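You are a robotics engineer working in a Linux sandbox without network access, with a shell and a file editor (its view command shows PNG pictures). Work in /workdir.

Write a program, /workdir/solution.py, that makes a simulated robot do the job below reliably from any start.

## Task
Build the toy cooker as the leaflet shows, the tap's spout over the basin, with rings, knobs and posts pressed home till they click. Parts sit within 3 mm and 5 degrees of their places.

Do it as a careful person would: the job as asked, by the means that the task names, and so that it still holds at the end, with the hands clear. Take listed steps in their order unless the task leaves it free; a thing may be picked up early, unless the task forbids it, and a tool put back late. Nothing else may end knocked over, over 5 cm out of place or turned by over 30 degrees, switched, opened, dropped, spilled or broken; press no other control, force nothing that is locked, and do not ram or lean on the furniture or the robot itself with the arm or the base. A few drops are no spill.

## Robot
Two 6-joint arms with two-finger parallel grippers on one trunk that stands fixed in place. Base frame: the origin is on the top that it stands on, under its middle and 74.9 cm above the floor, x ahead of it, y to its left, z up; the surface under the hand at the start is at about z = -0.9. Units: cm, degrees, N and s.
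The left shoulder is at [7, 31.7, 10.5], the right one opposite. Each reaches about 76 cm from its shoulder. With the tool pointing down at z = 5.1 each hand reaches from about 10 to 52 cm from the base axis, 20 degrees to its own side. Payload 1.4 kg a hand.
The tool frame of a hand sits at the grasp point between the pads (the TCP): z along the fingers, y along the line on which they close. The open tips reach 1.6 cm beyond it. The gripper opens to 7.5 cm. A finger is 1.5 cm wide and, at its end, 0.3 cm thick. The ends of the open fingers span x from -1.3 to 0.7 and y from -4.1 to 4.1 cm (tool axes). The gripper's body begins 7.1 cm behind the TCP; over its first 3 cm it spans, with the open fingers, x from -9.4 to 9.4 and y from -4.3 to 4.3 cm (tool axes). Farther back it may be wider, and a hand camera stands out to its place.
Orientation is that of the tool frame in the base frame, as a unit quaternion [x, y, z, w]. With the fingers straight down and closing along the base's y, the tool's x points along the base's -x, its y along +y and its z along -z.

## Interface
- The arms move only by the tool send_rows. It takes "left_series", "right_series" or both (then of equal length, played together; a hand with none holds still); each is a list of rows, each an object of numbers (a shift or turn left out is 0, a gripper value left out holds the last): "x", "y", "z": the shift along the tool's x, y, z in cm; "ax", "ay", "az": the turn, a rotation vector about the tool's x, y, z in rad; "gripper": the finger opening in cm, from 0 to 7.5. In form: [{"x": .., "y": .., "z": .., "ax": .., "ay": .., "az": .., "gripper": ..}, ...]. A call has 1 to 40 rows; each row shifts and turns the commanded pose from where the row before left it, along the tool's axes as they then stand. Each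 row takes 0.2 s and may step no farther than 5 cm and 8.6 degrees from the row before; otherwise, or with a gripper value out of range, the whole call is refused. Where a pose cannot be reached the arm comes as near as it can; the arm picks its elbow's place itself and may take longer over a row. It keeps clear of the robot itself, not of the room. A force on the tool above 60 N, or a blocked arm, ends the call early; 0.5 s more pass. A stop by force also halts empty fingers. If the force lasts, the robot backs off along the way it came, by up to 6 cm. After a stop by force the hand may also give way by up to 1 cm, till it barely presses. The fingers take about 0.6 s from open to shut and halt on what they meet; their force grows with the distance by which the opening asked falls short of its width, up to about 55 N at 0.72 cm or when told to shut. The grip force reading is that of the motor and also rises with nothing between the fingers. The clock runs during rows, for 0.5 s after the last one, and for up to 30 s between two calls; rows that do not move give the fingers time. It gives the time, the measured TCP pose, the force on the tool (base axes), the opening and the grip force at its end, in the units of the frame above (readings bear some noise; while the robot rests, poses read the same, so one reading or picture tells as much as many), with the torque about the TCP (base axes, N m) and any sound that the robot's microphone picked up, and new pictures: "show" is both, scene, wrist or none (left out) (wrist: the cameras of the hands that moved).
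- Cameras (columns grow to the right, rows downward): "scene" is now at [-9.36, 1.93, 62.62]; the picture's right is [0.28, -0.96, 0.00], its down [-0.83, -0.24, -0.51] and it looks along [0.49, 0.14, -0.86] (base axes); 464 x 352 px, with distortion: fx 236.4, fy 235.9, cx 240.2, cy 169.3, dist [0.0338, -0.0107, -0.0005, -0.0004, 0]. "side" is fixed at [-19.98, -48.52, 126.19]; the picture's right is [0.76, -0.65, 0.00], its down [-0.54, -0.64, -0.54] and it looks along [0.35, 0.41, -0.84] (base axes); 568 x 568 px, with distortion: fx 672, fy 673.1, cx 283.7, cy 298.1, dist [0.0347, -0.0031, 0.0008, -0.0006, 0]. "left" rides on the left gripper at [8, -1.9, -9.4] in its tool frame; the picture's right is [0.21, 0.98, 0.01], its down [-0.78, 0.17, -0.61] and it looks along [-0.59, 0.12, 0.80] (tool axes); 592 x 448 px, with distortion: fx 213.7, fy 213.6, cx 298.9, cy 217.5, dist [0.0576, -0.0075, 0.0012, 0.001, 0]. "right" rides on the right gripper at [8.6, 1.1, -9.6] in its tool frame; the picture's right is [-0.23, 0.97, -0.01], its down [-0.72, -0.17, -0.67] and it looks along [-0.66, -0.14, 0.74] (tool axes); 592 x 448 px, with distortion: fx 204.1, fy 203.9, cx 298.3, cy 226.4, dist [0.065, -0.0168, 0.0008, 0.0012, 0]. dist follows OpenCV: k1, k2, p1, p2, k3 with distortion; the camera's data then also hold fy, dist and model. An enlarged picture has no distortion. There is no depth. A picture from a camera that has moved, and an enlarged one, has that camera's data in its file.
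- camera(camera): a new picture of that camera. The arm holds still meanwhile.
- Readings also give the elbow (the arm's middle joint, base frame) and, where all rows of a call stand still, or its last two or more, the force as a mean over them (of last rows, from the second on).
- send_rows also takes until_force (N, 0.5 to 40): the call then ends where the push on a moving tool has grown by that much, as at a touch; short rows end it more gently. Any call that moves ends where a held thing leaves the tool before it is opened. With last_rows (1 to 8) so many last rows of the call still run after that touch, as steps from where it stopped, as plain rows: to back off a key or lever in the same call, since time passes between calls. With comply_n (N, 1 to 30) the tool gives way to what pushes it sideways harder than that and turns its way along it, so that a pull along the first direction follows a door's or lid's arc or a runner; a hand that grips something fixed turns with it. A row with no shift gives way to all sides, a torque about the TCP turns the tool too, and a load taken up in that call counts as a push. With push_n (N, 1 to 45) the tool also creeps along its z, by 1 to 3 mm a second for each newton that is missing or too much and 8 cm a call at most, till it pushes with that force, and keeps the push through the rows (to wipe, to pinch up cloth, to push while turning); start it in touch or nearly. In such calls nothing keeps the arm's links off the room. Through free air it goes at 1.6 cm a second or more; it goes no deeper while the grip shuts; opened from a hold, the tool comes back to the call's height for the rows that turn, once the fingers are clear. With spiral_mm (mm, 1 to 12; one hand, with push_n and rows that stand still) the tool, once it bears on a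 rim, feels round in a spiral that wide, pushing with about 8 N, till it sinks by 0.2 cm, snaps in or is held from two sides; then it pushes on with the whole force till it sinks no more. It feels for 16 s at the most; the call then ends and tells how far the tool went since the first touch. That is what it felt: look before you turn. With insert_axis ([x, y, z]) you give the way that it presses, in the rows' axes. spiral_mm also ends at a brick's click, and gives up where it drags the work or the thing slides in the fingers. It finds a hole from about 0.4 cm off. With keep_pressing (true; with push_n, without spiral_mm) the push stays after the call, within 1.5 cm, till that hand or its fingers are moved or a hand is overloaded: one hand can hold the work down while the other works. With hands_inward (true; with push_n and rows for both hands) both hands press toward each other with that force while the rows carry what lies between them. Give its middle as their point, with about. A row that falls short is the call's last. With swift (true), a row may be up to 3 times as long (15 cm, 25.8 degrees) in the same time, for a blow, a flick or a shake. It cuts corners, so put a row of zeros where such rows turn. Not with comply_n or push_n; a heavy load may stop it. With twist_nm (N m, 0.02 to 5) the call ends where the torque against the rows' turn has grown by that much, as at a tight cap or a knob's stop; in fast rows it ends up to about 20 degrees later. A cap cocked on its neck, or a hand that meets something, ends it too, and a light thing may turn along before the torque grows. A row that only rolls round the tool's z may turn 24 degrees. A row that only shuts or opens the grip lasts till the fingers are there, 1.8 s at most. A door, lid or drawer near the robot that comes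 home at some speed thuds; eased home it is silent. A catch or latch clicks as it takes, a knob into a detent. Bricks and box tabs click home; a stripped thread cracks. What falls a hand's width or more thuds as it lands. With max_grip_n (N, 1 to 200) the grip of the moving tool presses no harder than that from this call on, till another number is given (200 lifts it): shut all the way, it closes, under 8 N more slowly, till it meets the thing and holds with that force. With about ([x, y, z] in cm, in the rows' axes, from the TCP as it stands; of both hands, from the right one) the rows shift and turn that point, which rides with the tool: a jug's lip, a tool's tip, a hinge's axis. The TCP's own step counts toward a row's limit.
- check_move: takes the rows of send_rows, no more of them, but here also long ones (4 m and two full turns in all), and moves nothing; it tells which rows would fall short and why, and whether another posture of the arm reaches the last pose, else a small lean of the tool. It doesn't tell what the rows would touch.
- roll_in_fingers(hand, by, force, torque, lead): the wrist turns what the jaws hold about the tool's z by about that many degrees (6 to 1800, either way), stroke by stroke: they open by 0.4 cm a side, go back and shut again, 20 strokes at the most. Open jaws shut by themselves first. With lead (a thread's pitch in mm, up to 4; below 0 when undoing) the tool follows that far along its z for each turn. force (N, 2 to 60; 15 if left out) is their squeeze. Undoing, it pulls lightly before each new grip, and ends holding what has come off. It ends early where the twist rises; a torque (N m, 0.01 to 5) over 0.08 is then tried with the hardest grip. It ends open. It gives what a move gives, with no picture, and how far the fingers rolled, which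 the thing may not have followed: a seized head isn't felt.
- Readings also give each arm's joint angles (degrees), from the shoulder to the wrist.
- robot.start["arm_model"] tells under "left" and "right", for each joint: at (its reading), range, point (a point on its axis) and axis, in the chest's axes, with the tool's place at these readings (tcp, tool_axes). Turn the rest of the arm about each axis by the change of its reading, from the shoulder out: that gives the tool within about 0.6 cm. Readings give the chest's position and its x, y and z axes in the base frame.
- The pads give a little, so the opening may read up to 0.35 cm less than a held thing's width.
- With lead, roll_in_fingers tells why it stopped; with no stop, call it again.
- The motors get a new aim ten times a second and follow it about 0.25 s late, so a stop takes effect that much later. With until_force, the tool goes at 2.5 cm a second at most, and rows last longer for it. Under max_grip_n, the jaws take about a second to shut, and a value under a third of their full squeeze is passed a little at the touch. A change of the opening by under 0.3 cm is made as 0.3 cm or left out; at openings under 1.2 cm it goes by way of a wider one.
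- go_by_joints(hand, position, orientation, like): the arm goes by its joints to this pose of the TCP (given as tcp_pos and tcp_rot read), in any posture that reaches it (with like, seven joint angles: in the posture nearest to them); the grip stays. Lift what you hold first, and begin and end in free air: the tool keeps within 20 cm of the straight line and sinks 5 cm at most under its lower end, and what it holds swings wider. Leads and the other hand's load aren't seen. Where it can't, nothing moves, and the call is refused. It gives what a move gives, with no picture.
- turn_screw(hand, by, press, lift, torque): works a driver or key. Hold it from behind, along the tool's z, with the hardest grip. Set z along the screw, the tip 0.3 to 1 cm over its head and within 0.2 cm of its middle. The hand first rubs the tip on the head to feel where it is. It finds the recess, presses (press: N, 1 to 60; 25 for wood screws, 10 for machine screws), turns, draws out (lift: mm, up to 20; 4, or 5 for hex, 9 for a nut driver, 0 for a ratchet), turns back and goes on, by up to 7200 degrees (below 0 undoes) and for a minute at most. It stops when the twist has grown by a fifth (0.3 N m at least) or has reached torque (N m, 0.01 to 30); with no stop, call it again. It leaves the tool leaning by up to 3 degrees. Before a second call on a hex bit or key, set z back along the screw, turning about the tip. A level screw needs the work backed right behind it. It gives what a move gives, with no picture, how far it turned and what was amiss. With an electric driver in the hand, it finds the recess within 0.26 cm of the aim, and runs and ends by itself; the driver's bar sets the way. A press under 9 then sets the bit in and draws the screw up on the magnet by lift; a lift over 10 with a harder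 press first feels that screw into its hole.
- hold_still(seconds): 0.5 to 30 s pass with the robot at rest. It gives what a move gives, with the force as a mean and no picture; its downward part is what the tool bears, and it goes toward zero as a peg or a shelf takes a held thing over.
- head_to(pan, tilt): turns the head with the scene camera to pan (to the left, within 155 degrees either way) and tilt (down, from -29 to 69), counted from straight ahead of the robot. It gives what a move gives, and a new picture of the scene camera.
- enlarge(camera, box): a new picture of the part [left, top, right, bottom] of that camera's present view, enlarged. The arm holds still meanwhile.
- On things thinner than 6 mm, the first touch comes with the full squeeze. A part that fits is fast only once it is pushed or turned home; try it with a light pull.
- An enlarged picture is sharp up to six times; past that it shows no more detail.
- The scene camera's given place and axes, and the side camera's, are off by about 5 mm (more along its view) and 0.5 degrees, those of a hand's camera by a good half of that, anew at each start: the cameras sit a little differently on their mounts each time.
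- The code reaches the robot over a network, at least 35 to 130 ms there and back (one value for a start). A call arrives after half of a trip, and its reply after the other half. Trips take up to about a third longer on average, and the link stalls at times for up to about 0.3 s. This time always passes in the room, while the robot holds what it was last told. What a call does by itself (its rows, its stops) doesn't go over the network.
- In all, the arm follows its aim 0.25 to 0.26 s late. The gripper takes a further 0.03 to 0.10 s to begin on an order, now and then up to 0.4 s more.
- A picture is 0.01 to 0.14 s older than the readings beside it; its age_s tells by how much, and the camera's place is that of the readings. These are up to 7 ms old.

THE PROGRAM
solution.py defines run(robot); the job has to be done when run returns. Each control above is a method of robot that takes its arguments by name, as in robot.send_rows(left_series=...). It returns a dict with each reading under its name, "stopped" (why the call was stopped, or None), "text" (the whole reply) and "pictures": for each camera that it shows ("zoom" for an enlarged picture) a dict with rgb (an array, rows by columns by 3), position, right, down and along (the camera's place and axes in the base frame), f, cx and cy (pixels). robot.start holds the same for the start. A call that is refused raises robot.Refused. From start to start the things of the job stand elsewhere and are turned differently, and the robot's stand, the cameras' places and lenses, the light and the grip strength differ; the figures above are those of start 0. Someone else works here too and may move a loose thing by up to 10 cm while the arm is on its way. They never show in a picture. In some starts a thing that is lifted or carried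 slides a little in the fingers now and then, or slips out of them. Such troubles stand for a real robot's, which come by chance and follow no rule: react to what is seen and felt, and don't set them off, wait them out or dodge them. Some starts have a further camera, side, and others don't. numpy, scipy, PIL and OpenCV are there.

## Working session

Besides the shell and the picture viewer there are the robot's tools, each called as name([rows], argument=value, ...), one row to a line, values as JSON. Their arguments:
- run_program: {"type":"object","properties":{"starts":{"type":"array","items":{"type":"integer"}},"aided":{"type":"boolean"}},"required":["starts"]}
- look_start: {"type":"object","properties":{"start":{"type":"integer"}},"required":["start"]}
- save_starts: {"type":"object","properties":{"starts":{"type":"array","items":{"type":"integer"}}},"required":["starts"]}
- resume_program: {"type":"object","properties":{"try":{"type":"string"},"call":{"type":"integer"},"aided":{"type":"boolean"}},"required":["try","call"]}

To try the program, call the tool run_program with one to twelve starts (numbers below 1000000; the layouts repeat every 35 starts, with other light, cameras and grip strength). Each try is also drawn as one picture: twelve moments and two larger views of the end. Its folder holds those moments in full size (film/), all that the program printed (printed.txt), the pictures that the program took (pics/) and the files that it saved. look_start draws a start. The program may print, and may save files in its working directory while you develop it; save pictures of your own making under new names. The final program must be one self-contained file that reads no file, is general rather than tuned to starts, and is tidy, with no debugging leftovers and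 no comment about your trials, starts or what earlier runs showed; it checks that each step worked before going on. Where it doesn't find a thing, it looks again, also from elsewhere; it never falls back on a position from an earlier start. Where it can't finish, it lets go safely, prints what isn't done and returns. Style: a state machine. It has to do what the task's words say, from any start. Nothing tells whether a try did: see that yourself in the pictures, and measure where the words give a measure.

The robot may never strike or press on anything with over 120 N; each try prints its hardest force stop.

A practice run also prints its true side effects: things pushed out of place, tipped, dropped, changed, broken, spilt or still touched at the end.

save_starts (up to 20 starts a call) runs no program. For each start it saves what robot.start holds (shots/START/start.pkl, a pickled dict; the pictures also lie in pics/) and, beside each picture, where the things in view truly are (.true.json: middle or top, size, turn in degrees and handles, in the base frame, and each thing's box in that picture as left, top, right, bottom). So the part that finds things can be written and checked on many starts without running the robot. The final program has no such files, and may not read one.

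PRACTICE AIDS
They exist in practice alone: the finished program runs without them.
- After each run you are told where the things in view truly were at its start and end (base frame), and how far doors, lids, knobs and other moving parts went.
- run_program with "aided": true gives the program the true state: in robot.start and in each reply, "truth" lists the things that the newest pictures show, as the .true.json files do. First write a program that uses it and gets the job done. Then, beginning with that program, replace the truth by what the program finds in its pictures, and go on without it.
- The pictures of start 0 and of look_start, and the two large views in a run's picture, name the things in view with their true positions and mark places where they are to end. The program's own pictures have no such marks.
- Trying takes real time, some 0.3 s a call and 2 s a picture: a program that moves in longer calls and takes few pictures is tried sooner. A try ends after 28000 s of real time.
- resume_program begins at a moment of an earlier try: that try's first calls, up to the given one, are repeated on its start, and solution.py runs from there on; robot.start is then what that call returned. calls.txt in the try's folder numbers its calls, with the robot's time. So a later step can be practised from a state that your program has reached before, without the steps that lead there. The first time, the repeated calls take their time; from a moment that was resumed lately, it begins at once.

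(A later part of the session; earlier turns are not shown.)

```bash
cd /workdir && cat src/d_arm.py src/e_plan.py lib.py tplan.py tr.py
```

```text
# ---------------------------------------------------------------- the arms

class Arm:
    def __init__(self, side, camera):
        self.side, self.camera = side, camera
        self.hand = hand_balls(camera[:3, 3])
        self.q, self.opening, self.load, self.grip = STOWED, WIDEST, None, None
        self.offsets = np.zeros(6)

    def limits(self, margin=0.0):
        return JOINT_LOW + self.offsets + margin, JOINT_HIGH + self.offsets - margin

    def open_hand(self, opening):
        """The centres of the hand's balls in the tool frame, for one or many openings."""
        return self.hand[:, :3] + np.multiply.outer(np.multiply.outer(opening / 2, self.hand[:, 4]), (0, 1, 0))

    def balls(self, q, opening, loaded=False):
        """Centres and radii of balls that cover the hand, what it holds, and the links, in postures q[n, 6]."""
        frames = links(self.side, q)
        groups = [(frames[-1], self.open_hand(opening), self.hand[:, 3])]
        if loaded and self.load:
            groups.append((frames[-1] @ self.grip, self.load.kind.balls[:, :3], self.load.kind.balls[:, 3]))
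        groups += [(frames[link], balls[:, :3], balls[:, 3]) for link, balls in LINK_BALLS.items()]
        return (np.concatenate([carry(frame, centres) for frame, centres, _ in groups], 1),
                np.concatenate([radii for _, _, radii in groups]))

    def fits(self, kind):
        """Which grasps keep all of the hand but its pads clear of the part."""
        room = box_distance(carry(kind.grasps, self.open_hand(kind.widths + 1.6)), kind.boxes) - self.hand[:, 3]
        return (room > np.where(self.hand[:, 4] == 0, 0.6, 0.1)).all(1)


# ---------------------------------------------------------------- room and planning

class Thing:
    """One object of the toy; place is "table", "rest", "socket", "hand" or "home"."""

    def __init__(self, kind, pose, place="table"):
        self.kind, self.pose, self.place = kind, pose, place

    @property
    def middle(self):
        return carry(self.pose, self.kind.middle[None])[0]


def box_distance(points, boxes):
    out = np.full(points.shape[:-1], np.inf)
    for middle, half in boxes:
        beyond = abs(points - middle) - half
        out = np.minimum(out, length(np.maximum(beyond, 0)) + np.minimum(beyond.max(-1), 0))
    return out


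class Room:
    """Everything that an arm must keep clear of."""
    CORNER, CELLS = np.array([-40.0, -100.0, 0.0]), (135, 200, 40)      # the 1 cm grid of the fixed things
    FAR = 9.0

    def __init__(self):
        self.table, self.things, self.arms, self.edges = 0.0, [], [], np.zeros((0, 3))
        self.set_clutter(np.zeros(self.CELLS[:2]))

    def set_clutter(self, heights):
        """Takes the height of whatever else stands on each cell of the table."""
        free = np.arange(self.CELLS[2]) + 1 > heights[:, :, None]
        self.clutter = np.full(self.CELLS, self.FAR, np.float32)
        if not free.all():
            self.clutter[:] = np.minimum(ndimage.distance_transform_edt(free) - 0.5, self.FAR)

    def inset(self, points):
        """How far points lie inside the table's edges."""
        return np.min(-(points[..., :2] @ self.edges[:, :2].T + self.edges[:, 2]), -1, initial=99)

    def distance(self, points, skip=()):
        out = np.minimum(points[..., 2] - self.table, self.FAR)
        cells = np.moveaxis(points - self.CORNER - (0, 0, self.table), -1, 0)
        out = np.minimum(out, ndimage.map_coordinates(self.clutter, cells, order=1, mode="nearest"))
        for edge in self.edges[self.edges[:, 0] > 0.4]:                 # a wall may rise from any edge ahead
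            out = np.minimum(out, -(points[..., :2] @ edge[:2] + edge[2]))
        for thing in self.things:
            if thing.place != "hand" and thing not in skip:
                near = length(points - thing.middle) < thing.kind.radius + self.FAR
                out[near] = np.minimum(out[near], box_distance(carry(inverse(thing.pose), points[near]),
                                                               thing.kind.boxes))
        return out

    def clearance(self, arm, q, opening, skip=(), loaded=False):
        """The least room round an arm in each of the postures q[n, 6]."""
        centres, radii = arm.balls(q, opening, loaded)
        room = self.distance(centres, skip) - radii
        room[:, :4] += 0.45                                             # the fingertips work close to things
        hand = len(radii) - 9
        room[:, :hand] = np.minimum(room[:, :hand], box_distance(centres[:, :hand], ROBOT_BOXES[:4]) - radii[:hand])
        close = length(centres[..., :2] - (-8, 0)) < 24
        room[close] = np.minimum(room[close], box_distance(centres[close], ROBOT_BOXES[4:])
                                 - np.broadcast_to(radii, close.shape)[close])
        own = length(centres[:, 8:hand:2, None] - centres[:, None, -4:]) - radii[8:hand:2, None] - radii[-4:] + 1
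        least = np.minimum(room.min(1), own.min((1, 2)))
        for other in self.arms:
            if other is not arm:
                there, sizes = other.balls(other.q[None], WIDEST)
                for centre, size in zip(there[0, sizes > 2], sizes[sizes > 2]):
                    least = np.minimum(least, (length(centres[:, ::2] - centre) - radii[::2]).min(1) - size - 3)
        return least

    def path(self, arm, goal, margin=2.5):
        """Postures from the arm's own to the goal between which straight moves of the joints are free."""
        ends = np.array([arm.q, goal])
        room = self.clearance(arm, ends, arm.opening, loaded=True) - 0.15
        tips = tool_at(arm.side, ends)[:, :3, 3]

        def free(a, b):
            q = np.linspace(a, b, int(abs(b - a).max() / (2 * DEG)) + 2)
            away = length(tool_at(arm.side, q)[:, None, :3, 3] - tips)
            needed = np.minimum(margin, (room + 0.15 * away).min(1))
            return all((self.clearance(arm, q[i::3], arm.opening, loaded=True) >= needed[i::3]).all()
                       for i in range(min(3, len(q))))

        def raised(q, share):
            return q + share * (STOWED - q) * (0, 1, 1, 1, 0, 0)

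        for attempt in range(250):
            share = 0.07 * attempt if attempt < 12 else RANDOM.uniform(0, 0.7, (2, 1))
            vias = raised(ends, share) + (attempt >= 12) * RANDOM.normal(0, (0.25, 0.15, 0.2, 0.3, 0.2, 0.4), (2, 6))
            way = [ends[0], *np.clip(vias, *arm.limits(1 * DEG)), ends[1]]
            if attempt == 0:
                way = list(ends)
            if all(free(a, b) for a, b in zip(way, way[1:])):
                for i in (2, 1)[:len(way) - 2]:
                    if free(way[i - 1], way[i + 1]):
                        del way[i]
                return way[1:]
        raise Trouble(f"no free way for the {arm.side} arm")


Spot = namedtuple("Spot", "pose place lift")
Move = namedtuple("Move", "arm grasp source target")
Table = namedtuple("Table", "spot costs poses")


def jaw_room(kind, grasp, taking):
    """The opening of the jaws before they take a part, or after they let it go."""
    return np.minimum(kind.widths[grasp] + (2.4 if taking else 1.0), WIDEST)


def seat(kind, block_pose, place):
    return Spot(block_pose @ shift(*np.array(place) * kind.scale), "home", kind.entry + 0.6)


def reach_costs(arm, q):
    """A cost for each posture that grows near the joints' ends and with a stretched arm; inf if it is out."""
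    q, (low, high) = np.nan_to_num(q), arm.limits()
    spare = np.minimum(q - low, high - q).min(-1)
    costs = 1.5 * ramp(spare, 12 * DEG, 0) ** 2 + ramp(q[..., 2], 65 * DEG, 35 * DEG) + 0.12 * q[..., 5] ** 2
    return np.where((spare > 2.5 * DEG) & (q[..., 2] > 35 * DEG), costs + 0.3 * q[..., 4] ** 2, np.inf)


class Planner:
    """Chooses arms and grasps, and places to put a part down between two grasps."""

    def __init__(self, room):
        self.room = room

    def posture_costs(self, arm, tools, opening, skip=()):
        """A cost for each tool pose that grows near the joints' ends and near obstacles; inf if it is out."""
        q = joints_for(arm.side, tools)
        costs = reach_costs(arm, q)
        ok = np.isfinite(costs)
        if ok.any():
            room = self.room.clearance(arm, q[ok], np.broadcast_to(opening, ok.shape)[ok], skip)
            costs[ok] += np.where(room > 0.35, 1.2 * ramp(room, 1.8, 0.6) + 3 * ramp(room, 0.65, 0.35), np.inf)
        return costs

    def table(self, thing, spot, taking):
        """For each arm and grasp the cost of working at a spot, and the twin of the spot's pose that gives it."""
        kind, costs, poses = thing.kind, [], []
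        twins, grasps = spot.pose @ kind.twins, np.arange(len(kind.grasps))
        tools = twins[:, None] @ kind.grasps
        low = shift(z=kind.drop * (spot.place == "home")) @ tools
        opening = np.broadcast_to(jaw_room(kind, grasps, taking), tools.shape[:2])
        for arm in self.room.arms:
            cost = np.where(arm.fits(kind) & (tools[..., 2, 2] < 0.1), 0.0, np.inf)
            for stage in (shift(z=spot.lift + 1) @ tools, low, low @ shift(z=-4), shift(z=spot.lift / 2) @ low):
                left = np.isfinite(cost)
                cost[left] = np.maximum(cost[left], self.posture_costs(arm, stage[left], opening[left], [thing]))
            costs.append(cost.min(0))
            poses.append(twins[cost.argmin(0)])
        return Table(spot, np.array(costs), np.array(poses))

    def best_move(self, thing, source, target, shunned):
        costs = source.costs + target.costs + thing.kind.costs
        for (side, grasp), count in shunned.items():
            costs[[arm.side for arm in self.room.arms].index(side), grasp] += 1.5 * count
        arm, grasp = np.unravel_index(costs.argmin(), costs.shape)
        return costs[arm, grasp], Move(self.room.arms[arm], grasp, source.poses[arm, grasp],
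                                       target.spot._replace(pose=target.poses[arm, grasp]))

    def table_spots(self, thing, count, keep_off=()):
        """Ways to put a part down on free places of the table that lie well within reach."""
        room, kind = self.room, thing.kind
        points = grid(np.arange(11, 56, 3), np.arange(-57, 66, 3), [room.table + 1.0])
        around = points[:, None] + grid(*[np.linspace(-1, 1, 7) * (kind.radius + 1.5)] * 2, [0])
        space = np.minimum(room.distance(around, [thing]), box_distance(around, ROBOT_BOXES))
        for other in keep_off:
            space = np.minimum(space, box_distance(carry(inverse(other.pose), around), other.kind.boxes) - 2)
        reach = np.array([length(points[:, :2] - base[:2]) for base in ARM_BASES.values()])
        costs = (abs(reach - 32).max(0) / 12 + ramp(reach.min(0), 26, 16) * 4 + length(points - thing.middle) / 25
                 - room.distance(points + (0, 0, 6), [thing]))
        costs[(space.min(1) < 0.95) | (room.inset(points) < kind.radius + 6)] = np.inf
        spots = []
        for _ in range(count):
            if np.isfinite(costs).any():
                point = points[costs.argmin()]
                costs[length(points - point) < 11] = np.inf
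                for lie in kind.lies:
                    if kind.round or lie[2, :3] @ thing.pose[2, :3] > 0.9:
                        yaws = [0] if kind.round and abs(lie[2, 2]) > 0.9 else np.arange(0, 360, 30) * DEG
                        spots += [Spot(shift(*point[:2], room.table) @ turn(Z, yaw) @ lie, "table", 2.0)
                                  for yaw in yaws[:len(yaws) // (1 if kind.round else len(kind.twins))]]
        return spots

    def taking(self, thing):
        lift = {"table": 2.0, "rest": 3.0, "socket": thing.kind.entry + 1}[thing.place]
        return self.table(thing, Spot(thing.pose, thing.place, lift), True)

    def route(self, thing, goal, shunned):
        """The cost and the first move of the best way to bring a part to its goal; the cost is inf without one.

        On the way the part may be put down on the table, and the tap in its socket turned the wrong way.
        """
        start, end = self.taking(thing), self.table(thing, goal, False)
        best = self.best_move(thing, start, end, shunned)
        if best[0] > 7 and thing.place != "rest" and np.isfinite(start.costs).any() and np.isfinite(end.costs).any():
            lying = [self.table(thing, spot, True) for spot in self.table_spots(thing, 4 * (thing.place == "table"))]
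            halts = [self.table(thing, goal._replace(pose=goal.pose @ turn(Z, angle * DEG), place="socket"), False)
                     for angle in (90, 180, 270) if thing.kind.name == "tap" and thing.place == "table"]
            onward = [(0, end)] + [(self.best_move(thing, halt, end, {})[0] + 3, halt) for halt in halts]
            for table in lying + halts:
                cost, move = self.best_move(thing, start, table, shunned)
                cost += 3 + min(more + self.best_move(thing, table, to, {})[0] for more, to in onward)
                if cost < best[0]:
                    best = cost, move
        return best

    def way_aside(self, thing, keep_off, shunned):
        """The cost and the move that put a part down clear of other things."""
        start = self.taking(thing)
        return min((self.best_move(thing, start, self.table(thing, spot, True), shunned)
                    for spot in self.table_spots(thing, 5, keep_off)), key=lambda way: way[0], default=(np.inf, None))

    # -- where the block should stand

    def building_cost(self, block, pose, steps, aside=()):
        """How hard the remaining steps would be with the block at this pose; 30 counts for one out of reach."""
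        before = [(thing, thing.pose, thing.place) for thing in self.room.things]
        for thing in self.room.things:
            if thing is block or thing.place == "home":
                thing.pose = pose @ inverse(before[self.room.things.index(block)][1]) @ thing.pose
        total = 0
        for name, place in steps:
            loose = [t for t in self.room.things if t.kind.name == name and t.place != "home"]
            for thing in loose[:1]:
                goal = seat(thing.kind, pose, place)
                start, end = self.taking(thing), self.table(thing, goal, False)
                cost = self.best_move(thing, start, end, {})[0]
                if thing.place != "rest":
                    relayed = (end.costs + thing.kind.costs).min() + 3 + (0 if thing in aside else start.costs.min())
                    cost = min(cost, relayed)
                total += min(cost * (2 if name in ("post", "board", "plank") else 1), 30)
                thing.pose, thing.place = goal.pose, "home"
        for thing, old_pose, old_place in before:
            thing.pose, thing.place = old_pose, old_place
        return total

    def rough_costs(self, poses, steps):
        """A quick guess of building_cost for many poses, from the reach for the high parts alone."""
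        total = np.zeros(len(poses))
        for name, place in steps:
            for thing in [t for t in self.room.things if t.kind.name == name and t.place == "rest"][:1]:
                kind, start, best = thing.kind, self.taking(thing), np.full(len(poses), 15.0)
                goal = seat(kind, np.eye(4), place)
                for arm, costs in zip(self.room.arms, start.costs + kind.costs):
                    easy = np.argsort(costs)[:min(40, np.isfinite(costs).sum())]
                    tools = (shift(z=goal.lift + 1) @ goal.pose @ kind.twins)[:, None] @ kind.grasps[easy]
                    cost = costs[easy] + reach_costs(arm, joints_for(arm.side, poses[:, None, None] @ tools))
                    best = np.minimum(best, cost.min((1, 2), initial=np.inf))
                total += 2 * best
        return total

    def drag(self, block, pose):
        """The cost, arm and grasp to slide the block to a pose, and the loose parts that lie in its way."""
        room, kind = self.room, block.kind
        way = blend(block.pose, pose, np.linspace(0, 1, 7))
        light = [t for t in room.things if t.place == "table" and t.kind.entry]
        rim = carry(way, kind.points[kind.points[:, 2] == 0][:120:2] - (0, 0, 3))
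        space = np.minimum(room.distance(rim, light + [block]), box_distance(rim, ROBOT_BOXES)).min(1)
        if (space < np.minimum(2.3, space[0] - 0.2 + 0.5 * np.arange(7))).any() or room.inset(rim).min() < 2:
            return np.inf, None, None, []
        aside = []
        for thing in light:
            space = box_distance(carry(inverse(way) @ thing.pose, thing.kind.balls[:, :3]), kind.boxes[:1]).min(1)
            if (space < np.minimum(3.5, space[0] - 0.2 + 0.5 * np.arange(7))).any():
                aside.append(thing)
        tools = np.concatenate([way[::2], shift(z=4) @ way[::6]])[:, None] @ kind.grasps
        costs = np.array([self.posture_costs(arm, tools, WIDEST, [block] + aside).max(0) + kind.costs
                          for arm in room.arms])
        arm, grasp = np.unravel_index(costs.argmin(), costs.shape)
        return costs.min() + 3 * len(aside), room.arms[arm], grasp, aside

    def better_stand(self, block, steps):
        """A pose to which it pays to slide the block, or None if it stands well enough."""
        now = self.building_cost(block, block.pose, steps)
        moves = grid(np.arange(-16, 13, 4), np.arange(-16, 17, 4), np.arange(-75, 76, 15))
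        poses = shift(moves[:, 0], moves[:, 1]) @ block.pose @ turn(Z, moves[:, 2] * DEG)
        effort = 6 + 0.25 * length(moves[:, :2]) + 0.05 * abs(moves[:, 2])
        best, tried = (now, None), 0
        if now > 42:
            order = effort + self.rough_costs(poses, steps)
            for i in np.argsort(order):
                if tried < (5 if best[0] < 60 else 16) and np.isfinite(order[i]):
                    cost, _, _, aside = self.drag(block, poses[i])
                    if np.isfinite(cost):
                        tried += 1
                        order[length((moves - moves[i]) / (4, 4, 15)) < 1.8] = np.inf
                        cost += effort[i] + self.building_cost(block, poses[i], steps, aside)
                        if cost < best[0]:
                            best = cost, poses[i]
        return best[1]
"""dev: load the src modules into one namespace"""
import os,glob,sys,types,pickle,json,time
os.environ['OMP_NUM_THREADS']=os.environ['OPENBLAS_NUM_THREADS']='1'
for _f in sorted(glob.glob('/workdir/src/[a-x]_*.py')): exec(compile(open(_f).read(),_f,'exec'),globals())
np.set_printoptions(precision=2,suppress=True,linewidth=200)
G=globals()
from lib import *
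from tr import truth
def world(s):
    Tt=truth(s); g=lambda n:[x for x in Tt if x['name']==n]
    b=g('toy cooker block')[0]; sc=b['size'][0]/27; z0=b['foot_top_z'][0]; K=make_kinds(sc); room=Room(); room.table=z0
    def at(t,kind,lie=0,dz=0,dy=0): return shift(*t['centre'][:2],z0+dz)@turn(Z,(t['yaw']+dy)*DEG)
    names={'toy cooker block':'block','parts rest':'rest','toy sink basin':'basin','toy tap':'tap','toy hob ring':'ring','red toy knob':'red knob','blue toy knob':'blue knob','grooved post':'post','tiled back board':'board','red toy plank':'plank'}
    H=np.zeros(room.CELLS[:2]); P=grid(np.arange(room.CELLS[0]),np.arange(room.CELLS[1]),[0])+room.CORNER
    for t in Tt:
        if t['name'] in names:
            k=K[names[t['name']]]; M=at(t,k)
            if k.name in('post','board'): room.things.append(Thing(k,shift(z=.6*sc)@M,'rest'))
            else: room.things.append(Thing(k,M@k.lies[(2 if s==8 else s%2) if k.name=='tap' else 0]))
        elif t['name']=='leaflet': room.things.append(Thing(make_leaflet(t['size'][0]/42),at(t,0)))
        else:
            l=carry(inverse(at(t,0)),P); H[((abs(l[:,0])<t['size'][0]/2)&(abs(l[:,1])<t['size'][1]/2)).reshape(H.shape)]=t['size'][2]+3
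    room.set_clutter(H)
    room.arms=[Arm('left',shift(8,-1.9,-9.4)),Arm('right',shift(8.6,1.1,-9.6))]
    return room,K,sc
if __name__=='__main__':
  for s in (map(int,sys.argv[1:]) if sys.argv[1:] else range(35)):
    t0=time.time(); room,K,sc=world(s); pl=Planner(room); blk=[t for t in room.things if t.kind.name=='block'][0]; out=[]
    c0=pl.building_cost(blk,blk.pose,STEPS); P=pl.better_stand(blk,STEPS); pre='%3.0f'%c0
    if P is not None:
        c,arm,g,aside=pl.drag(blk,P); pre+='>%2.0f %s(%3.0f,%3.0f,%3.0f)%s'%(pl.building_cost(blk,P,STEPS,aside),arm.side[0],*(P-blk.pose)[:2,3],np.degrees(heading(inverse(blk.pose)@P)),''.join(t.kind.name[:2] for t in aside))
        for t in aside:
            c,m=pl.way_aside(t,[Thing(blk.kind,p) for p in blend(blk.pose,P,np.linspace(0,1,4))],{})
            if np.isfinite(c): t.pose=m.target.pose
            else: pre+='!'
        blk.pose=P
    t1=time.time()-t0; B=blk.pose
    for name,p in STEPS:
        goal=seat(K[name],B,p); cand=[t for t in room.things if t.kind.name==name and t.place!='home']
        rs=[(pl.route(t,goal,{}),t) for t in cand]; r,t=min(rs,key=lambda r:r[0][0])
        if np.isfinite(r[0]): m=r[1]; out.append('%s%s%.0f/%d'%(m.arm.side[0].upper(),{'home':'','table':'t','socket':'s'}[m.target.place],r[0],np.degrees(np.arccos(-K[name].grasps[m.grasp][2,2]))))
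        else: out.append('**'+name[:5])
        t.pose=goal.pose; t.place='home'
    print('%2d %-28s'%(s,pre),' '.join('%-5s'%o for o in out),'%.0f/%.0fs'%(t1,time.time()-t0),flush=True)
import json,glob,pickle,numpy as np
def truth(s):
    best=[]
    for c in ('side','scene','left','right'):
        try: t=json.load(open(f'shots/{s}/pics/000_{c}.true.json'))['things']
        except FileNotFoundError: continue
        for x in t:
            if not any(x['name']==y['name'] and x['centre']==y['centre'] for y in best): best.append(x)
    return best
if __name__=='__main__':
    for s in range(35):
        T=truth(s)
        g=lambda n:[x for x in T if x['name']==n]
        f=lambda x:'(%.0f,%.0f)'%tuple(x['centre'][:2])
        fy=lambda x:'(%.0f,%.0f,%.0f)'%(*x['centre'][:2],x['yaw'])
        print(s,'blk',*[fy(x) for x in g('toy cooker block')],'rest',*[fy(x) for x in g('parts rest')],'tap',*[fy(x)+str(x['tilt']) for x in g('toy tap')],'plk',*[fy(x) for x in g('red toy plank')],'bas',*[f(x) for x in g('toy sink basin')],'rng',*[f(x) for x in g('toy hob ring')],'rk',*[f(x) for x in g('red toy knob')],'bk',*[f(x) for x in g('blue toy knob')], len(T))
```

```bash
cd /workdir && cat vis0.py io_.py xl.py mont.py; cat exp5.py
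```

```text
import cv2, numpy as np
from scipy.spatial import ConvexHull
from kin import *
def apply(M,P): return P@M[:3,:3].T+M[:3,3]
def twist(v): return T(rv(v[3:6]),v[:3])
class Picture:
    def __init__(s,d,off=0.0):
        s.rgb=d['rgb']; s.f=np.array([d['f'],d.get('fy',d['f'])]); s.c=np.array([d['cx'],d['cy']])+off
        s.k=np.array(d.get('dist',[0]*5),float)
        u,_,v=np.linalg.svd(np.array([d['right'],d['down'],d['along']]).T)
        s.pose=T(u@v,d['position']); s.h,s.w=s.rgb.shape[:2]
        s.img=cv2.GaussianBlur(s.rgb.astype(np.float32),(0,0),0.8)
    def project(s,P):
        u=P[:,:2]/np.maximum(P[:,2:],0.5)
        if s.k[0]:
            r2=np.minimum((u*u).sum(1,keepdims=True),4.0); xy=u[:,:1]*u[:,1:]
            u=u*(1+r2*(s.k[0]+r2*s.k[1]))+np.hstack([2*s.k[2]*xy+s.k[3]*(r2+2*u[:,:1]**2),s.k[2]*(r2+2*u[:,1:]**2)+2*s.k[3]*xy])
        return u*s.f+s.c
    def inside(s,u,m=3): return (u[:,0]>m)&(u[:,0]<s.w-1-m)&(u[:,1]>m)&(u[:,1]<s.h-1-m)
    def sample(s,u):
        u=u.astype(np.float32); return cv2.remap(s.img,u[...,0],u[...,1],cv2.INTER_CUBIC,borderMode=cv2.BORDER_REPLICATE)
def hull(P): 
    e=ConvexHull(np.array(P,float)).equations; return np.unique(e.round(5),axis=0)
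def box(lo,hi): return np.array([[1,0,0,-hi[0]],[0,1,0,-hi[1]],[0,0,1,-hi[2]],[-1,0,0,lo[0]],[0,-1,0,lo[1]],[0,0,-1,lo[2]]],float)
def prism(x,y,r,z0,z1,n=12):
    a=np.arange(n)*2*np.pi/n
    return np.vstack([np.c_[np.cos(a),np.sin(a),0*a,-r*np.cos(np.pi/n)-x*np.cos(a)-y*np.sin(a)],[[0,0,1,-z1],[0,0,-1,z0]]])
def hidden(P,eye,solids,slack=0.03):
    out=np.zeros(len(P),bool); D=eye-P
    for E in solids:
        a=P@E[:,:3].T+E[:,3]+slack; b=D@E[:,:3].T; b=np.where(abs(b)<1e-9,1e-9,b); t=-a/b
        out|=np.maximum(np.where(b<0,t,0).max(1),0)<np.minimum(np.where(b>0,t,1).min(1),1)
    return out
class Shape:
    def __init__(s): s.P=[];s.D=[];s.G=[];s.tubes=[];s.solids=[]
    def line(s,a,b,n,g=''):
        a=np.array(a,float);b=np.array(b,float);t=(np.arange(n)[:,None]+1)/(n+1)
        s.P.append(a+t*(b-a));s.D.append(np.tile((b-a)/np.linalg.norm(b-a),(n,1)));s.G+=[g]*n
    def rect(s,x,y,z,w,d,nw,nd,g=''):
        for k in(-1,1):
            s.line((x-w/2,y+k*d/2,z),(x+w/2,y+k*d/2,z),nw,g); s.line((x+k*w/2,y-d/2,z),(x+k*w/2,y+d/2,z),nd,g)
    def circle(s,x,y,z,r,n,g=''):
        a=np.arange(n)*2*np.pi/n
        s.P.append(np.c_[x+r*np.cos(a),y+r*np.sin(a),0*a+z]);s.D.append(np.c_[-np.sin(a),np.cos(a),0*a]);s.G+=[g]*n
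    def tube(s,a,b,r,n,g=''): s.tubes.append((np.array(a,float),np.array(b,float),r,n,g))
    def edges(s,eye):
        P=list(s.P);D=list(s.D);G=list(s.G)
        for a,b,r,n,g in s.tubes:
            d=(b-a)/np.linalg.norm(b-a); e=eye-a; e=e-d*(e@d); L=max(np.linalg.norm(e),1e-6); e/=L
            c=min(r/L,1); t=(np.arange(n)[:,None]+1)/(n+1)
            for k in(-1,1):
                P.append(a+t*(b-a)+r*(c*e+k*np.sqrt(1-c*c)*np.cross(d,e)));D.append(np.tile(d,(n,1)));G+=[g]*n
        return np.vstack(P),np.vstack(D),np.array(G)
def hand_solids(w):
    S=[box((-9.6,-4.6,-20),(1.0,4.6,-6.0))]
    for k in(-1,1):
        y=w/2
        S.append(hull([(x,k*(y+dy),z) for x,dy,z in [(1,-.2,1.9),(1,.5,1.9),(-1.4,-.2,1.9),(-1.4,.5,1.9),(1,-.2,-7),(1,2.9,-7),(1,2.9,-4.5),(-9.6,-.2,-7),(-9.6,2.9,-7),(-9.6,-.2,-5.5)]]))
    return S
def normals(pic,M,P,D):
    u=pic.project(apply(M,P)); t=pic.project(apply(M,P+0.02*D))-u
    t/=np.linalg.norm(t,axis=1,keepdims=True)+1e-9
    return u,np.c_[-t[:,1],t[:,0]]
def seek(pic,u,n,reach):
    k=np.arange(-int(reach)-2,int(reach)+3); t=np.c_[n[:,1],-n[:,0]]
    prof=sum(pic.sample(u[:,None]+k[None,:,None]*n[:,None]+j*t[:,None]) for j in(-1.5,0,1.5))/3
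    g=np.linalg.norm(prof[:,2:]-prof[:,:-2],axis=2)/2/(prof[:,1:-1].mean(2)+40)*100
    mid=g[:,1:-1]; k=k[2:-2]
    sc=np.where((mid>=g[:,:-2])&(mid>g[:,2:]),np.minimum(mid,12)*np.exp(-0.5*(k/(0.7*reach))**2),0)
    i=sc.argmax(1); r=np.arange(len(u)); a,b,c=g[r,i],g[r,i+1],g[r,i+2]
    d=k[i]+np.clip(0.5*(a-c)/np.minimum(a-2*b+c,-1e-6),-.5,.5)
    return d,np.where(sc[r,i]>0,np.clip((b-1.2)/5,0,1),0)
def oriented(pic,blur=1.2,cap=6):
    im=cv2.GaussianBlur(pic.img,(0,0),blur); lum=im.mean(2)+40
    gx=cv2.Sobel(im,cv2.CV_32F,1,0)/8;gy=cv2.Sobel(im,cv2.CV_32F,0,1)/8
    xx=(gx*gx).sum(2);xy=(gx*gy).sum(2);yy=(gy*gy).sum(2);out=[]
    for a in np.arange(8)*np.pi/8:
        c,s=np.cos(a),np.sin(a)
        m=np.sqrt(np.maximum(c*c*xx+2*c*s*xy+s*s*yy,0))-np.sqrt(np.maximum(s*s*xx-2*c*s*xy+c*c*yy,0))
        out.append(np.clip(m/lum*100,0,cap)/cap)
    return np.array(out)
import json,glob,pickle,cv2,numpy as np
def loadpic(f):
    p=json.load(open(f[:-4]+'.json')); p={k:(np.array(v) if isinstance(v,list) else v) for k,v in p.items()}
    p['rgb']=cv2.imread(f)[:,:,::-1].copy(); return p
def runpics(d):
    """list of (call index, name, args, reply) with rgb filled in"""
    L=pickle.load(open(d+'/log.pkl','rb'))
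    fs=sorted(glob.glob(d+'/pics/*.png')); by={}
    for f in fs: by.setdefault(f.split('_')[-1][:-4],[]).append(f)
    idx={k:0 for k in by}
    for n,k,r in L:
        for c,p in r.get('pictures',{}).items():
            p['file']=by[c][idx[c]]; idx[c]+=1
    return L
def rgb(p):
    p=dict(p); p['rgb']=cv2.imread(p['file'])[:,:,::-1].copy(); return p
import pickle
class Log:
    def __init__(s,robot): s.r=robot; s.L=[]; s.last=robot.start; s.add('start',{},robot.start)
    def add(s,n,k,r):
        s.L.append((n,k,{a:({c:{x:y for x,y in p.items() if x!='rgb'} for c,p in b.items()} if a=='pictures' else b) for a,b in r.items()}))
    def __getattr__(s,n):
        def f(**k):
            r=getattr(s.r,n)(**k); s.add(n,k,r)
            if 'left_tcp_pos' in r: s.last=r
            return r
        return f
    def save(s): pickle.dump(s.L,open('log.pkl','wb'))
def err(A,B):
    return np.round(B[:3,3]-A[:3,3],2),np.round(np.degrees(Rot.from_matrix(B[:3,:3]@A[:3,:3].T).as_rotvec()),1)
def ok(q,m=1): return q is not None and (q>LO+np.radians(m)).all() and (q<HI-np.radians(m)).all()
def camT(p): return T(np.array([p['right'],p['down'],p['along']]).T,p['position'])
class X:
    def __init__(s,robot):
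        s.R=Log(robot); s.cmd={h:pose(robot.start,h) for h in SG}
        s.C={h:inv(pose(robot.start,h))@camT(robot.start['pictures'][h]) for h in SG}
        s.K={h:robot.start['pictures'][h] for h in robot.start['pictures']}
        s.scene=robot.start['pictures']['scene']
    def path(s,h,Ms,g=None,**k):
        rows=[];A=s.cmd[h]
        for M in Ms: rows+=rows_between(A,M,g=g);A=M
        while rows:
            r=s.R.send_rows(**{h+'_series':rows[:40]},**(k if len(rows)<=40 else {})); rows=rows[40:]
        s.cmd[h]=A
        print(len(s.R.L)-1,h,'err',*err(A,pose(r,h)),r[h+'_contact_force'],r['stopped'],r['time'])
        return r
    def go(s,h,M,g=None,**k): return s.path(h,[M],g,**k)
    def goj(s,h,M,g=None,**k):
        a=ik(h,s.cmd[h]);b=ik(h,M)
        if not ok(b): print('unreachable',h,None if b is None else np.degrees(b)); return None
        n=int(np.abs(b-a).max()/np.radians(4))+1
        return s.path(h,[fk(h,a+(b-a)*(i+1)/n) for i in range(n)],g,**k)
    def zoom(s,cam,P,z=6):
        p=s.scene if cam=='scene' else s.K[cam]
        Cw=pose(s.R.last,cam)@s.C[cam] if cam in SG else camT(p)
        v=inv(Cw)@np.r_[P,1]; u=v[:2]/v[2]; r2=u@u; d=p['dist']; u=u*(1+d[0]*r2+d[1]*r2*r2)*p['f']+[p['cx'],p['cy']]
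        H,W=p['rgb'].shape[:2]; w,hh=W/z,H/z
        x=np.clip(u[0]-w/2,0,W-w);y=np.clip(u[1]-hh/2,0,H-hh)
        return s.R.enlarge(camera=cam,box=[int(x),int(y),int(x+w),int(y+hh)])
    def head(s,pan,tilt): s.scene=s.R.head_to(pan=pan,tilt=tilt)['pictures']['scene']
def frame(z,x):
    z=np.array(z,float);z/=np.linalg.norm(z);x=np.array(x,float);x-=z*(x@z);x/=np.linalg.norm(x)
    return np.array([x,np.cross(z,x),z]).T
import sys, cv2, numpy as np
def mont(imgs, cols, out=None, labels=None):
    h=max(i.shape[0] for i in imgs); w=max(i.shape[1] for i in imgs)
    rows=(len(imgs)+cols-1)//cols
    M=np.zeros((rows*h,cols*w,3),np.uint8)
    for k,i in enumerate(imgs):
        i=i.copy()
        if i.ndim==2: i=cv2.cvtColor(i,cv2.COLOR_GRAY2BGR)
        if labels: cv2.putText(i,str(labels[k]),(4,16),cv2.FONT_HERSHEY_SIMPLEX,0.55,(0,255,255),2)
        M[(k//cols)*h:(k//cols)*h+i.shape[0],(k%cols)*w:(k%cols)*w+i.shape[1]]=i
    if out: cv2.imwrite(out,M)
    return M
if __name__=='__main__':
    out=sys.argv[1]; cols=int(sys.argv[2]); sc=float(sys.argv[3])
    fs=sys.argv[4:]
    imgs=[cv2.resize(cv2.imread(f),None,fx=sc,fy=sc,interpolation=cv2.INTER_AREA if sc<1 else cv2.INTER_CUBIC) for f in fs]
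    mont(imgs,cols,out,[f.replace('pics/','').replace('.png','')[-22:] for f in fs])
def run(robot):
    x=X(robot); R=x.R
    def blk(r):
        b=[t for t in r['truth'] if t['name']=='toy cooker block'][0]; return b
    b=blk(robot.start); sc=b['size'][0]/27
    B=T(Rz(np.radians(b['yaw'])),[*b['centre'][:2],b['foot_top_z'][0]+6.1*sc])
    best=None
    for h in SG:
        for sw in (90,-90):
          for tilt in (0,10,-10):
            G=T(np.eye(3),[11.4*sc,-.6*sc,0])@T(down(sw,tilt))@T(np.eye(3),[.6,0,0])
            ends=[T(np.eye(3),[0,d*f,0])@B@T(Rz(np.radians(a*f)))@G for a,d in [(50,0)] for f in (0,.5,1)]+[T(np.eye(3),[0,0,5])@B@G]
            qs=[ik(h,M) for M in ends]
            if all(ok(q,3) for q in qs):
                c=min(min((q-LO).min(),(HI-q).min()) for q in qs)
                if best is None or c>best[0]: best=(c,h,G)
    c,h,G=best
    x.go(h,T(np.eye(3),[0,0,3])@x.cmd[h])
    x.goj(h,T(np.eye(3),[0,0,5])@B@G,g=7.2,show='wrist'); x.go(h,B@G,show='wrist'); r=R.send_rows(**{h+'_series':[dict(gripper=0)]},show='both')
    print('w',r[h+'_grip_width'],r[h+'_finger_force'])
    for f in (.2,.4,.6,.8,1):
        r=x.go(h,T(np.eye(3),[-7*f,0,0])@B@T(Rz(np.radians(50*f)))@G,show='scene'); b=blk(r); print(b['centre'],b['yaw'],b['tilt'],r[h+'_grip_width'],r[h+'_moment'])
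    x.go(h,pose(r,h)); R.send_rows(**{h+'_series':[dict(gripper=7.2)]}); x.go(h,T(np.eye(3),[0,0,5])@x.cmd[h],show='both')
    R.save()
```

View /workdir/start0/pics/000_scene.png

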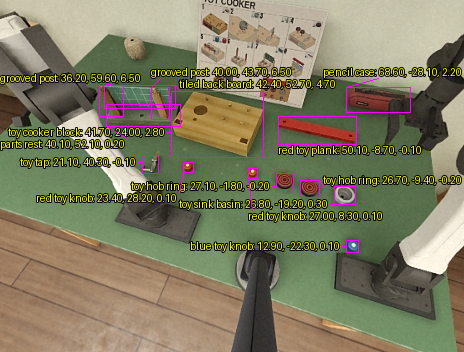

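```bash
cd /workdir && python3 mont.py v/m1.png 4 1 $(for s in 1 2 3 6 8 12 18 20 26 28 30 34; do echo shots/$s/pics/000_scene.png; done) && ls runs/003_start0/pics runs/005_start0/pics | head -80; python3 tr.py | cut -c1-200
```

```text
runs/003_start0/pics:
000_left.json
000_left.png
000_right.json
000_right.png
000_scene.json
000_scene.png
000_side.json
000_side.png
001_zoom.json
001_zoom.png
002_scene.json
002_scene.png
003_zoom.json
003_zoom.png
004_zoom.json
004_zoom.png
005_scene.json
005_scene.png
006_zoom.json
006_zoom.png
007_zoom.json
007_zoom.png
008_zoom.json
008_zoom.png
009_zoom.json
009_zoom.png
010_zoom.json
010_zoom.png
011_zoom.json
011_zoom.png
012_zoom.json
012_zoom.png
013_zoom.json
013_zoom.png

runs/005_start0/pics:
000_left.json
000_left.png
000_right.json
000_right.png
000_scene.json
000_scene.png
000_side.json
000_side.png
001_scene.json
001_scene.png
004_zoom.json
004_zoom.png
007_zoom.json
007_zoom.png
010_zoom.json
010_zoom.png
015_left.json
015_left.png
016_zoom.json
016_zoom.png
017_left.json
017_left.png
019_zoom.json
019_zoom.png
021_left.json
021_left.png
023_zoom.json
023_zoom.png
024_zoom.json
024_zoom.png
025_zoom.json
025_zoom.png
026_zoom.json
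026_zoom.png
0 blk (42,24,86) rest (40,52,-77) tap (21,40,12)93 plk (50,-9,90) bas (27,-19) rng (27,-9) (27,-2) rk (23,28) (27,8) bk (13,-22) 14
1 blk (34,32,-81) rest (67,42,-177) tap (57,12,71)93 plk (25,-11,35) bas (24,2) rng (6,15) (40,8) rk (11,20) (16,15) bk (12,8) 15
2 blk (42,6,-76) rest (28,34,-106) tap (15,36,100)93 plk (50,-22,-86) bas (40,-36) rng (42,-23) (24,-17) rk (12,2) (30,-9) bk (34,-26) 16
3 blk (31,-3,3) rest (43,25,-66) tap (28,17,5)93 plk (54,-43,146) bas (16,-48) rng (45,-21) (22,-39) rk (36,-24) (52,-19) bk (31,-35) 16
4 blk (31,19,-84) rest (33,48,-122) tap (52,34,-31)93 plk (53,-22,3) bas (50,5) rng (27,-12) (44,-3) rk (8,-2) (51,24) bk (25,-18) 15
5 blk (20,-5,-89) rest (31,30,-80) tap (40,11,-129)93 plk (50,-39,79) bas (12,-43) rng (30,-34) (45,-6) rk (25,-41) (24,-24) bk (39,-8) 16
6 blk (27,-5,-102) rest (42,30,-118) tap (38,13,-31)93 plk (44,-26,-104) bas (32,-31) rng (17,-35) (15,-46) rk (-3,-19) (43,6) bk (10,-10) 16
7 blk (36,22,-101) rest (47,49,-111) tap (24,44,84)93 plk (37,-9,-2) bas (52,23) rng (9,-14) (29,-28) rk (24,5) (21,-3) bk (17,14) 14
8 blk (28,15,89) rest (27,46,-126) tap (39,44,71)52 plk (53,-28,-73) bas (31,-31) rng (35,-4) (46,-4) rk (27,-4) (47,6) bk (18,-18) 14
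9 blk (30,18,-101) rest (28,52,-93) tap (40,39,158)93 plk (38,-16,96) bas (31,-3) rng (8,-8) (22,-10) rk (11,6) (17,-31) bk (17,4) 15
10 blk (35,12,-26) rest (52,37,-107) tap (26,39,62)93 plk (44,-20,-97) bas (39,-7) rng (30,-22) (6,-14) rk (54,-16) (22,-25) bk (14,-25) 15
11 blk (29,20,-169) rest (21,44,-78) tap (23,64,-59)93 plk (24,-10,98) bas (26,-32) rng (36,-12) (44,-27) rk (6,-8) (17,-19) bk (42,-1) 15
12 blk (30,-4,79) rest (39,27,-87) tap (17,24,119)93 plk (40,-46,73) bas (33,-31) rng (24,-35) (15,-53) rk (21,-43) (17,-22) bk (45,-11) 16
13 blk (26,8,24) rest (45,35,-98) tap (29,38,11)93 plk (43,-27,-105) bas (11,-17) rng (49,-32) (28,-33) rk (29,-23) (37,-23) bk (27,-16) 15
14 blk (30,12,28) rest (35,41,-73) tap (15,35,36)93 plk (45,-22,6) bas (36,-30) rng (14,-10) (37,-8) rk (48,-5) (17,-29) bk (19,-19) 15
15 blk (30,16,-96) rest (43,52,-89) tap (13,45,-11)93 plk (42,-12,-93) bas (15,-10) rng (10,5) (26,-33) rk (42,-29) (34,-6) bk (58,-16) 15
16 blk (31,12,-2) rest (39,41,-122) tap (59,28,-49)93 plk (32,-40,-106) bas (23,-16) rng (14,-8) (36,-6) rk (46,-23) (26,-30) bk (33,-21) 15
17 blk (29,-18,174) rest (25,6,-72) tap (38,0,96)93 plk (46,-56,-85) bas (26,-77) rng (26,-51) (53,-59) rk (44,-30) (23,-33) bk (12,-57) 15
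18 blk (24,30,-93) rest (27,60,-114) tap (50,46,-24)93 plk (40,-4,-98) bas (27,-6) rng (16,-5) (47,34) rk (14,-18) (27,10) bk (18,4) 15
19 blk (25,26,-80) rest (20,54,-92) tap (42,47,-61)93 plk (42,-10,-52) bas (28,-5) rng (57,-3) (20,4) rk (6,7) (24,-23) bk (19,-7) 15
20 blk (24,-23,112) rest (24,12,-121) tap (38,-8,-163)93 plk (50,-32,-88) bas (48,-9) rng (20,-51) (39,-53) rk (39,-42) (22,-43) bk (13,-55) 15
21 blk (28,7,10) rest (28,43,-89) tap (28,60,-8)93 plk (45,-14,-80) bas (16,-21) rng (23,-33) (12,-9) rk (52,-11) (30,-6) bk (40,-26) 15
22 blk (24,5,-78) rest (41,38,-88) tap (41,16,-153)93 plk (46,-17,-79) bas (55,-22) rng (16,-26) (42,6) rk (39,-31) (3,-9) bk (28,-30) 16
23 blk (38,11,-146) rest (52,41,-97) tap (34,35,94)93 plk (42,-28,79) bas (33,-15) rng (7,-12) (16,-20) rk (22,-7) (33,-34) bk (42,-12) 15
24 blk (35,-9,-80) rest (35,24,-128) tap (12,12,-146)93 plk (49,-40,-80) bas (34,-43) rng (22,-26) (48,-5) rk (53,-26) (60,-32) bk (22,-39) 15
25 blk (18,-3,-84) rest (44,26,-104) tap (33,1,53)93 plk (43,-48,11) bas (45,-8) rng (16,-42) (28,-19) rk (28,-35) (21,-46) bk (28,-28) 15
26 blk (21,-12,-78) rest (37,12,-81) tap (17,14,162)93 plk (58,-36,-90) bas (48,-44) rng (20,-44) (33,-58) rk (18,-34) (40,-41) bk (40,-27) 15
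27 blk (34,19,169) rest (30,51,-77) tap (48,45,-63)93 plk (39,-18,-98) bas (22,-22) rng (10,10) (49,-17) rk (26,4) (40,2) bk (29,-2) 15
28 blk (36,3,7) rest (36,32,-79) tap (24,22,-165)93 plk (58,-34,-20) bas (53,-22) rng (27,-52) (20,-38) rk (40,-37) (42,-18) bk (33,-21) 16
29 blk (39,10,-102) rest (44,40,-123) tap (24,28,36)93 plk (42,-26,-100) bas (31,-9) rng (13,-20) (17,5) rk (22,-22) (20,-14) bk (25,-35) 15
30 blk (41,24,-124) rest (48,54,-80) tap (37,66,99)93 plk (41,-18,-117) bas (12,-11) rng (26,-12) (14,-0) rk (31,6) (23,-4) bk (10,12) 15
31 blk (18,7,88) rest (25,44,-115) tap (43,35,89)93 plk (43,-27,88) bas (40,-5) rng (52,-5) (36,8) rk (54,-12) (18,-23) bk (34,-33) 15
32 blk (23,-5,-174) rest (24,27,-88) tap (28,13,93)93 plk (46,-42,-74) bas (22,-56) rng (27,-31) (23,-23) rk (32,-49) (19,-39) bk (34,-16) 16
33 blk (31,10,-106) rest (42,38,-102) tap (32,52,-146)93 plk (30,-31,169) bas (29,-15) rng (-3,-13) (16,-16) rk (38,-21) (43,6) bk (9,2) 15
34 blk (33,12,-43) rest (57,40,-161) tap (60,22,-151)93 plk (22,-14,-138) bas (-10,-7) rng (12,-7) (23,-22) rk (8,-3) (-2,11) bk (13,8) 15
```

View /workdir/v/m1.png

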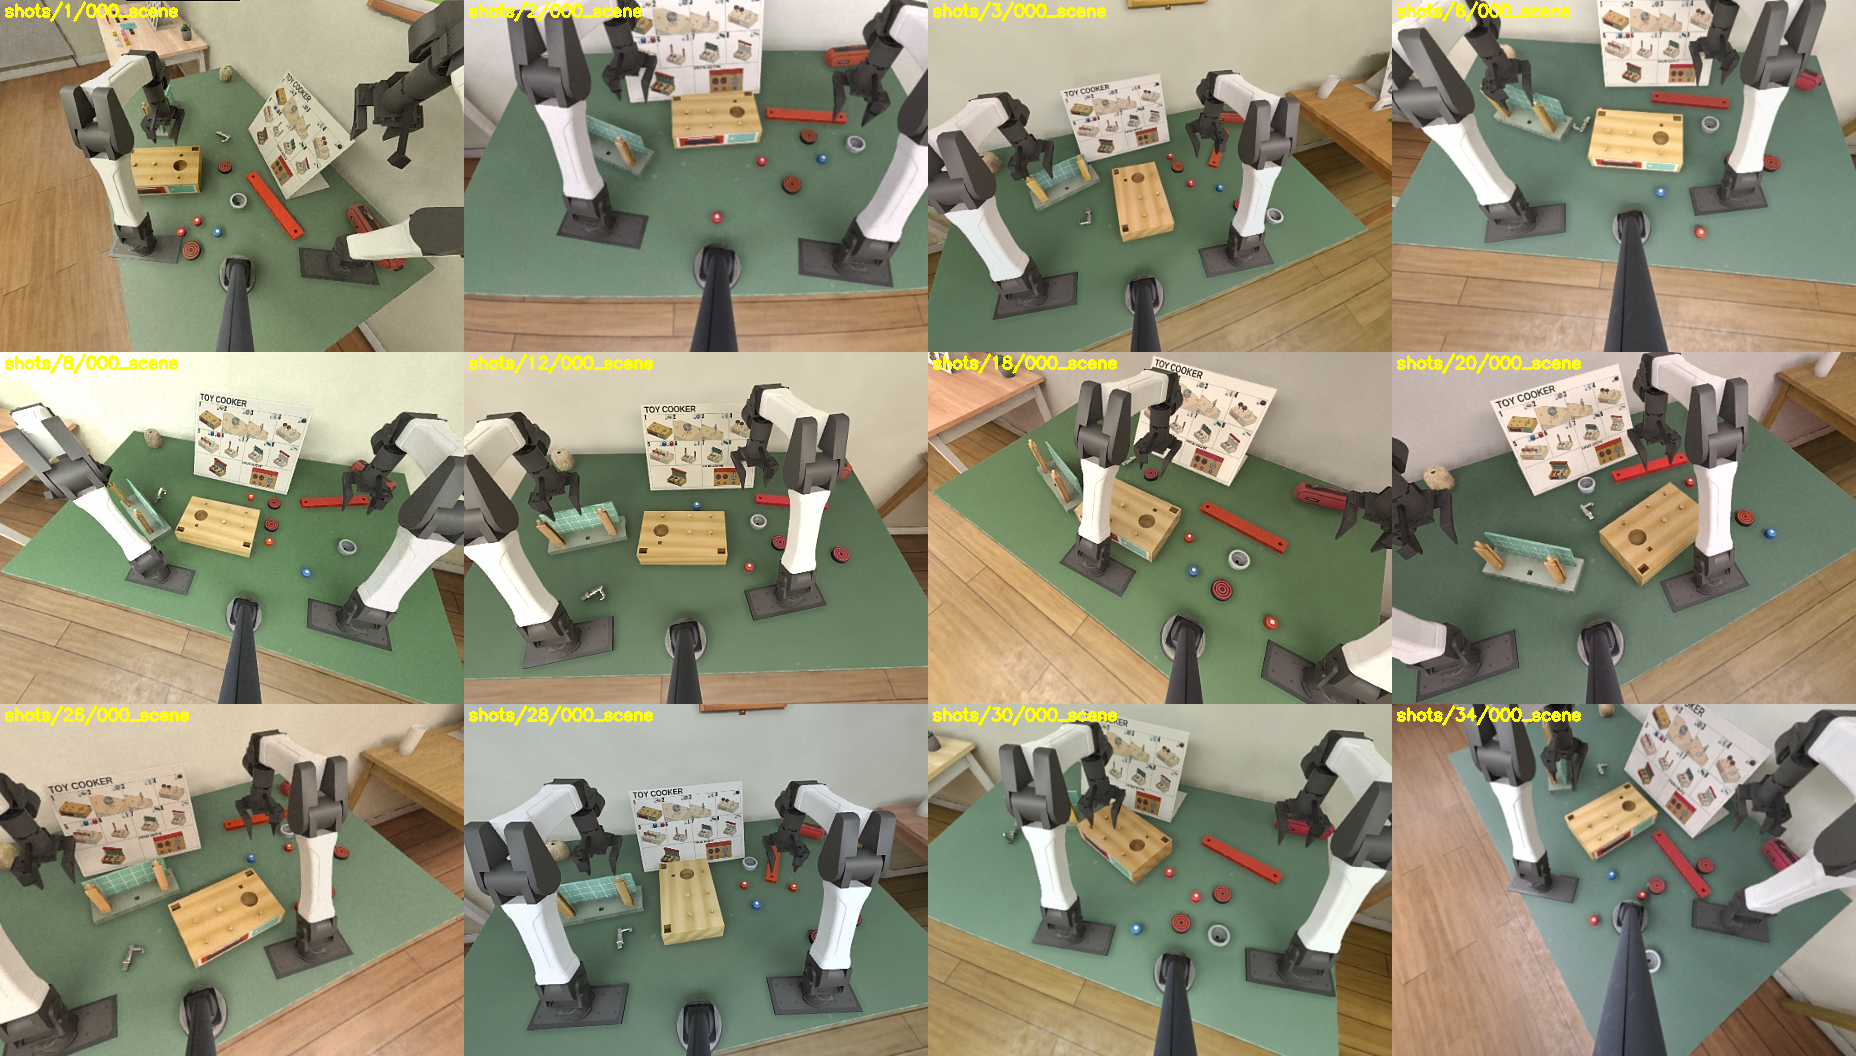

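```bash
cd /workdir && python3 mont.py v/m2.png 4 0.8 runs/003_start0/pics/0{09,10,11,12,13}_zoom.png runs/005_start0/pics/0{16,19,23,24,25,26}_zoom.png runs/005_start0/pics/021_left.png
```

```text
(no output)
```

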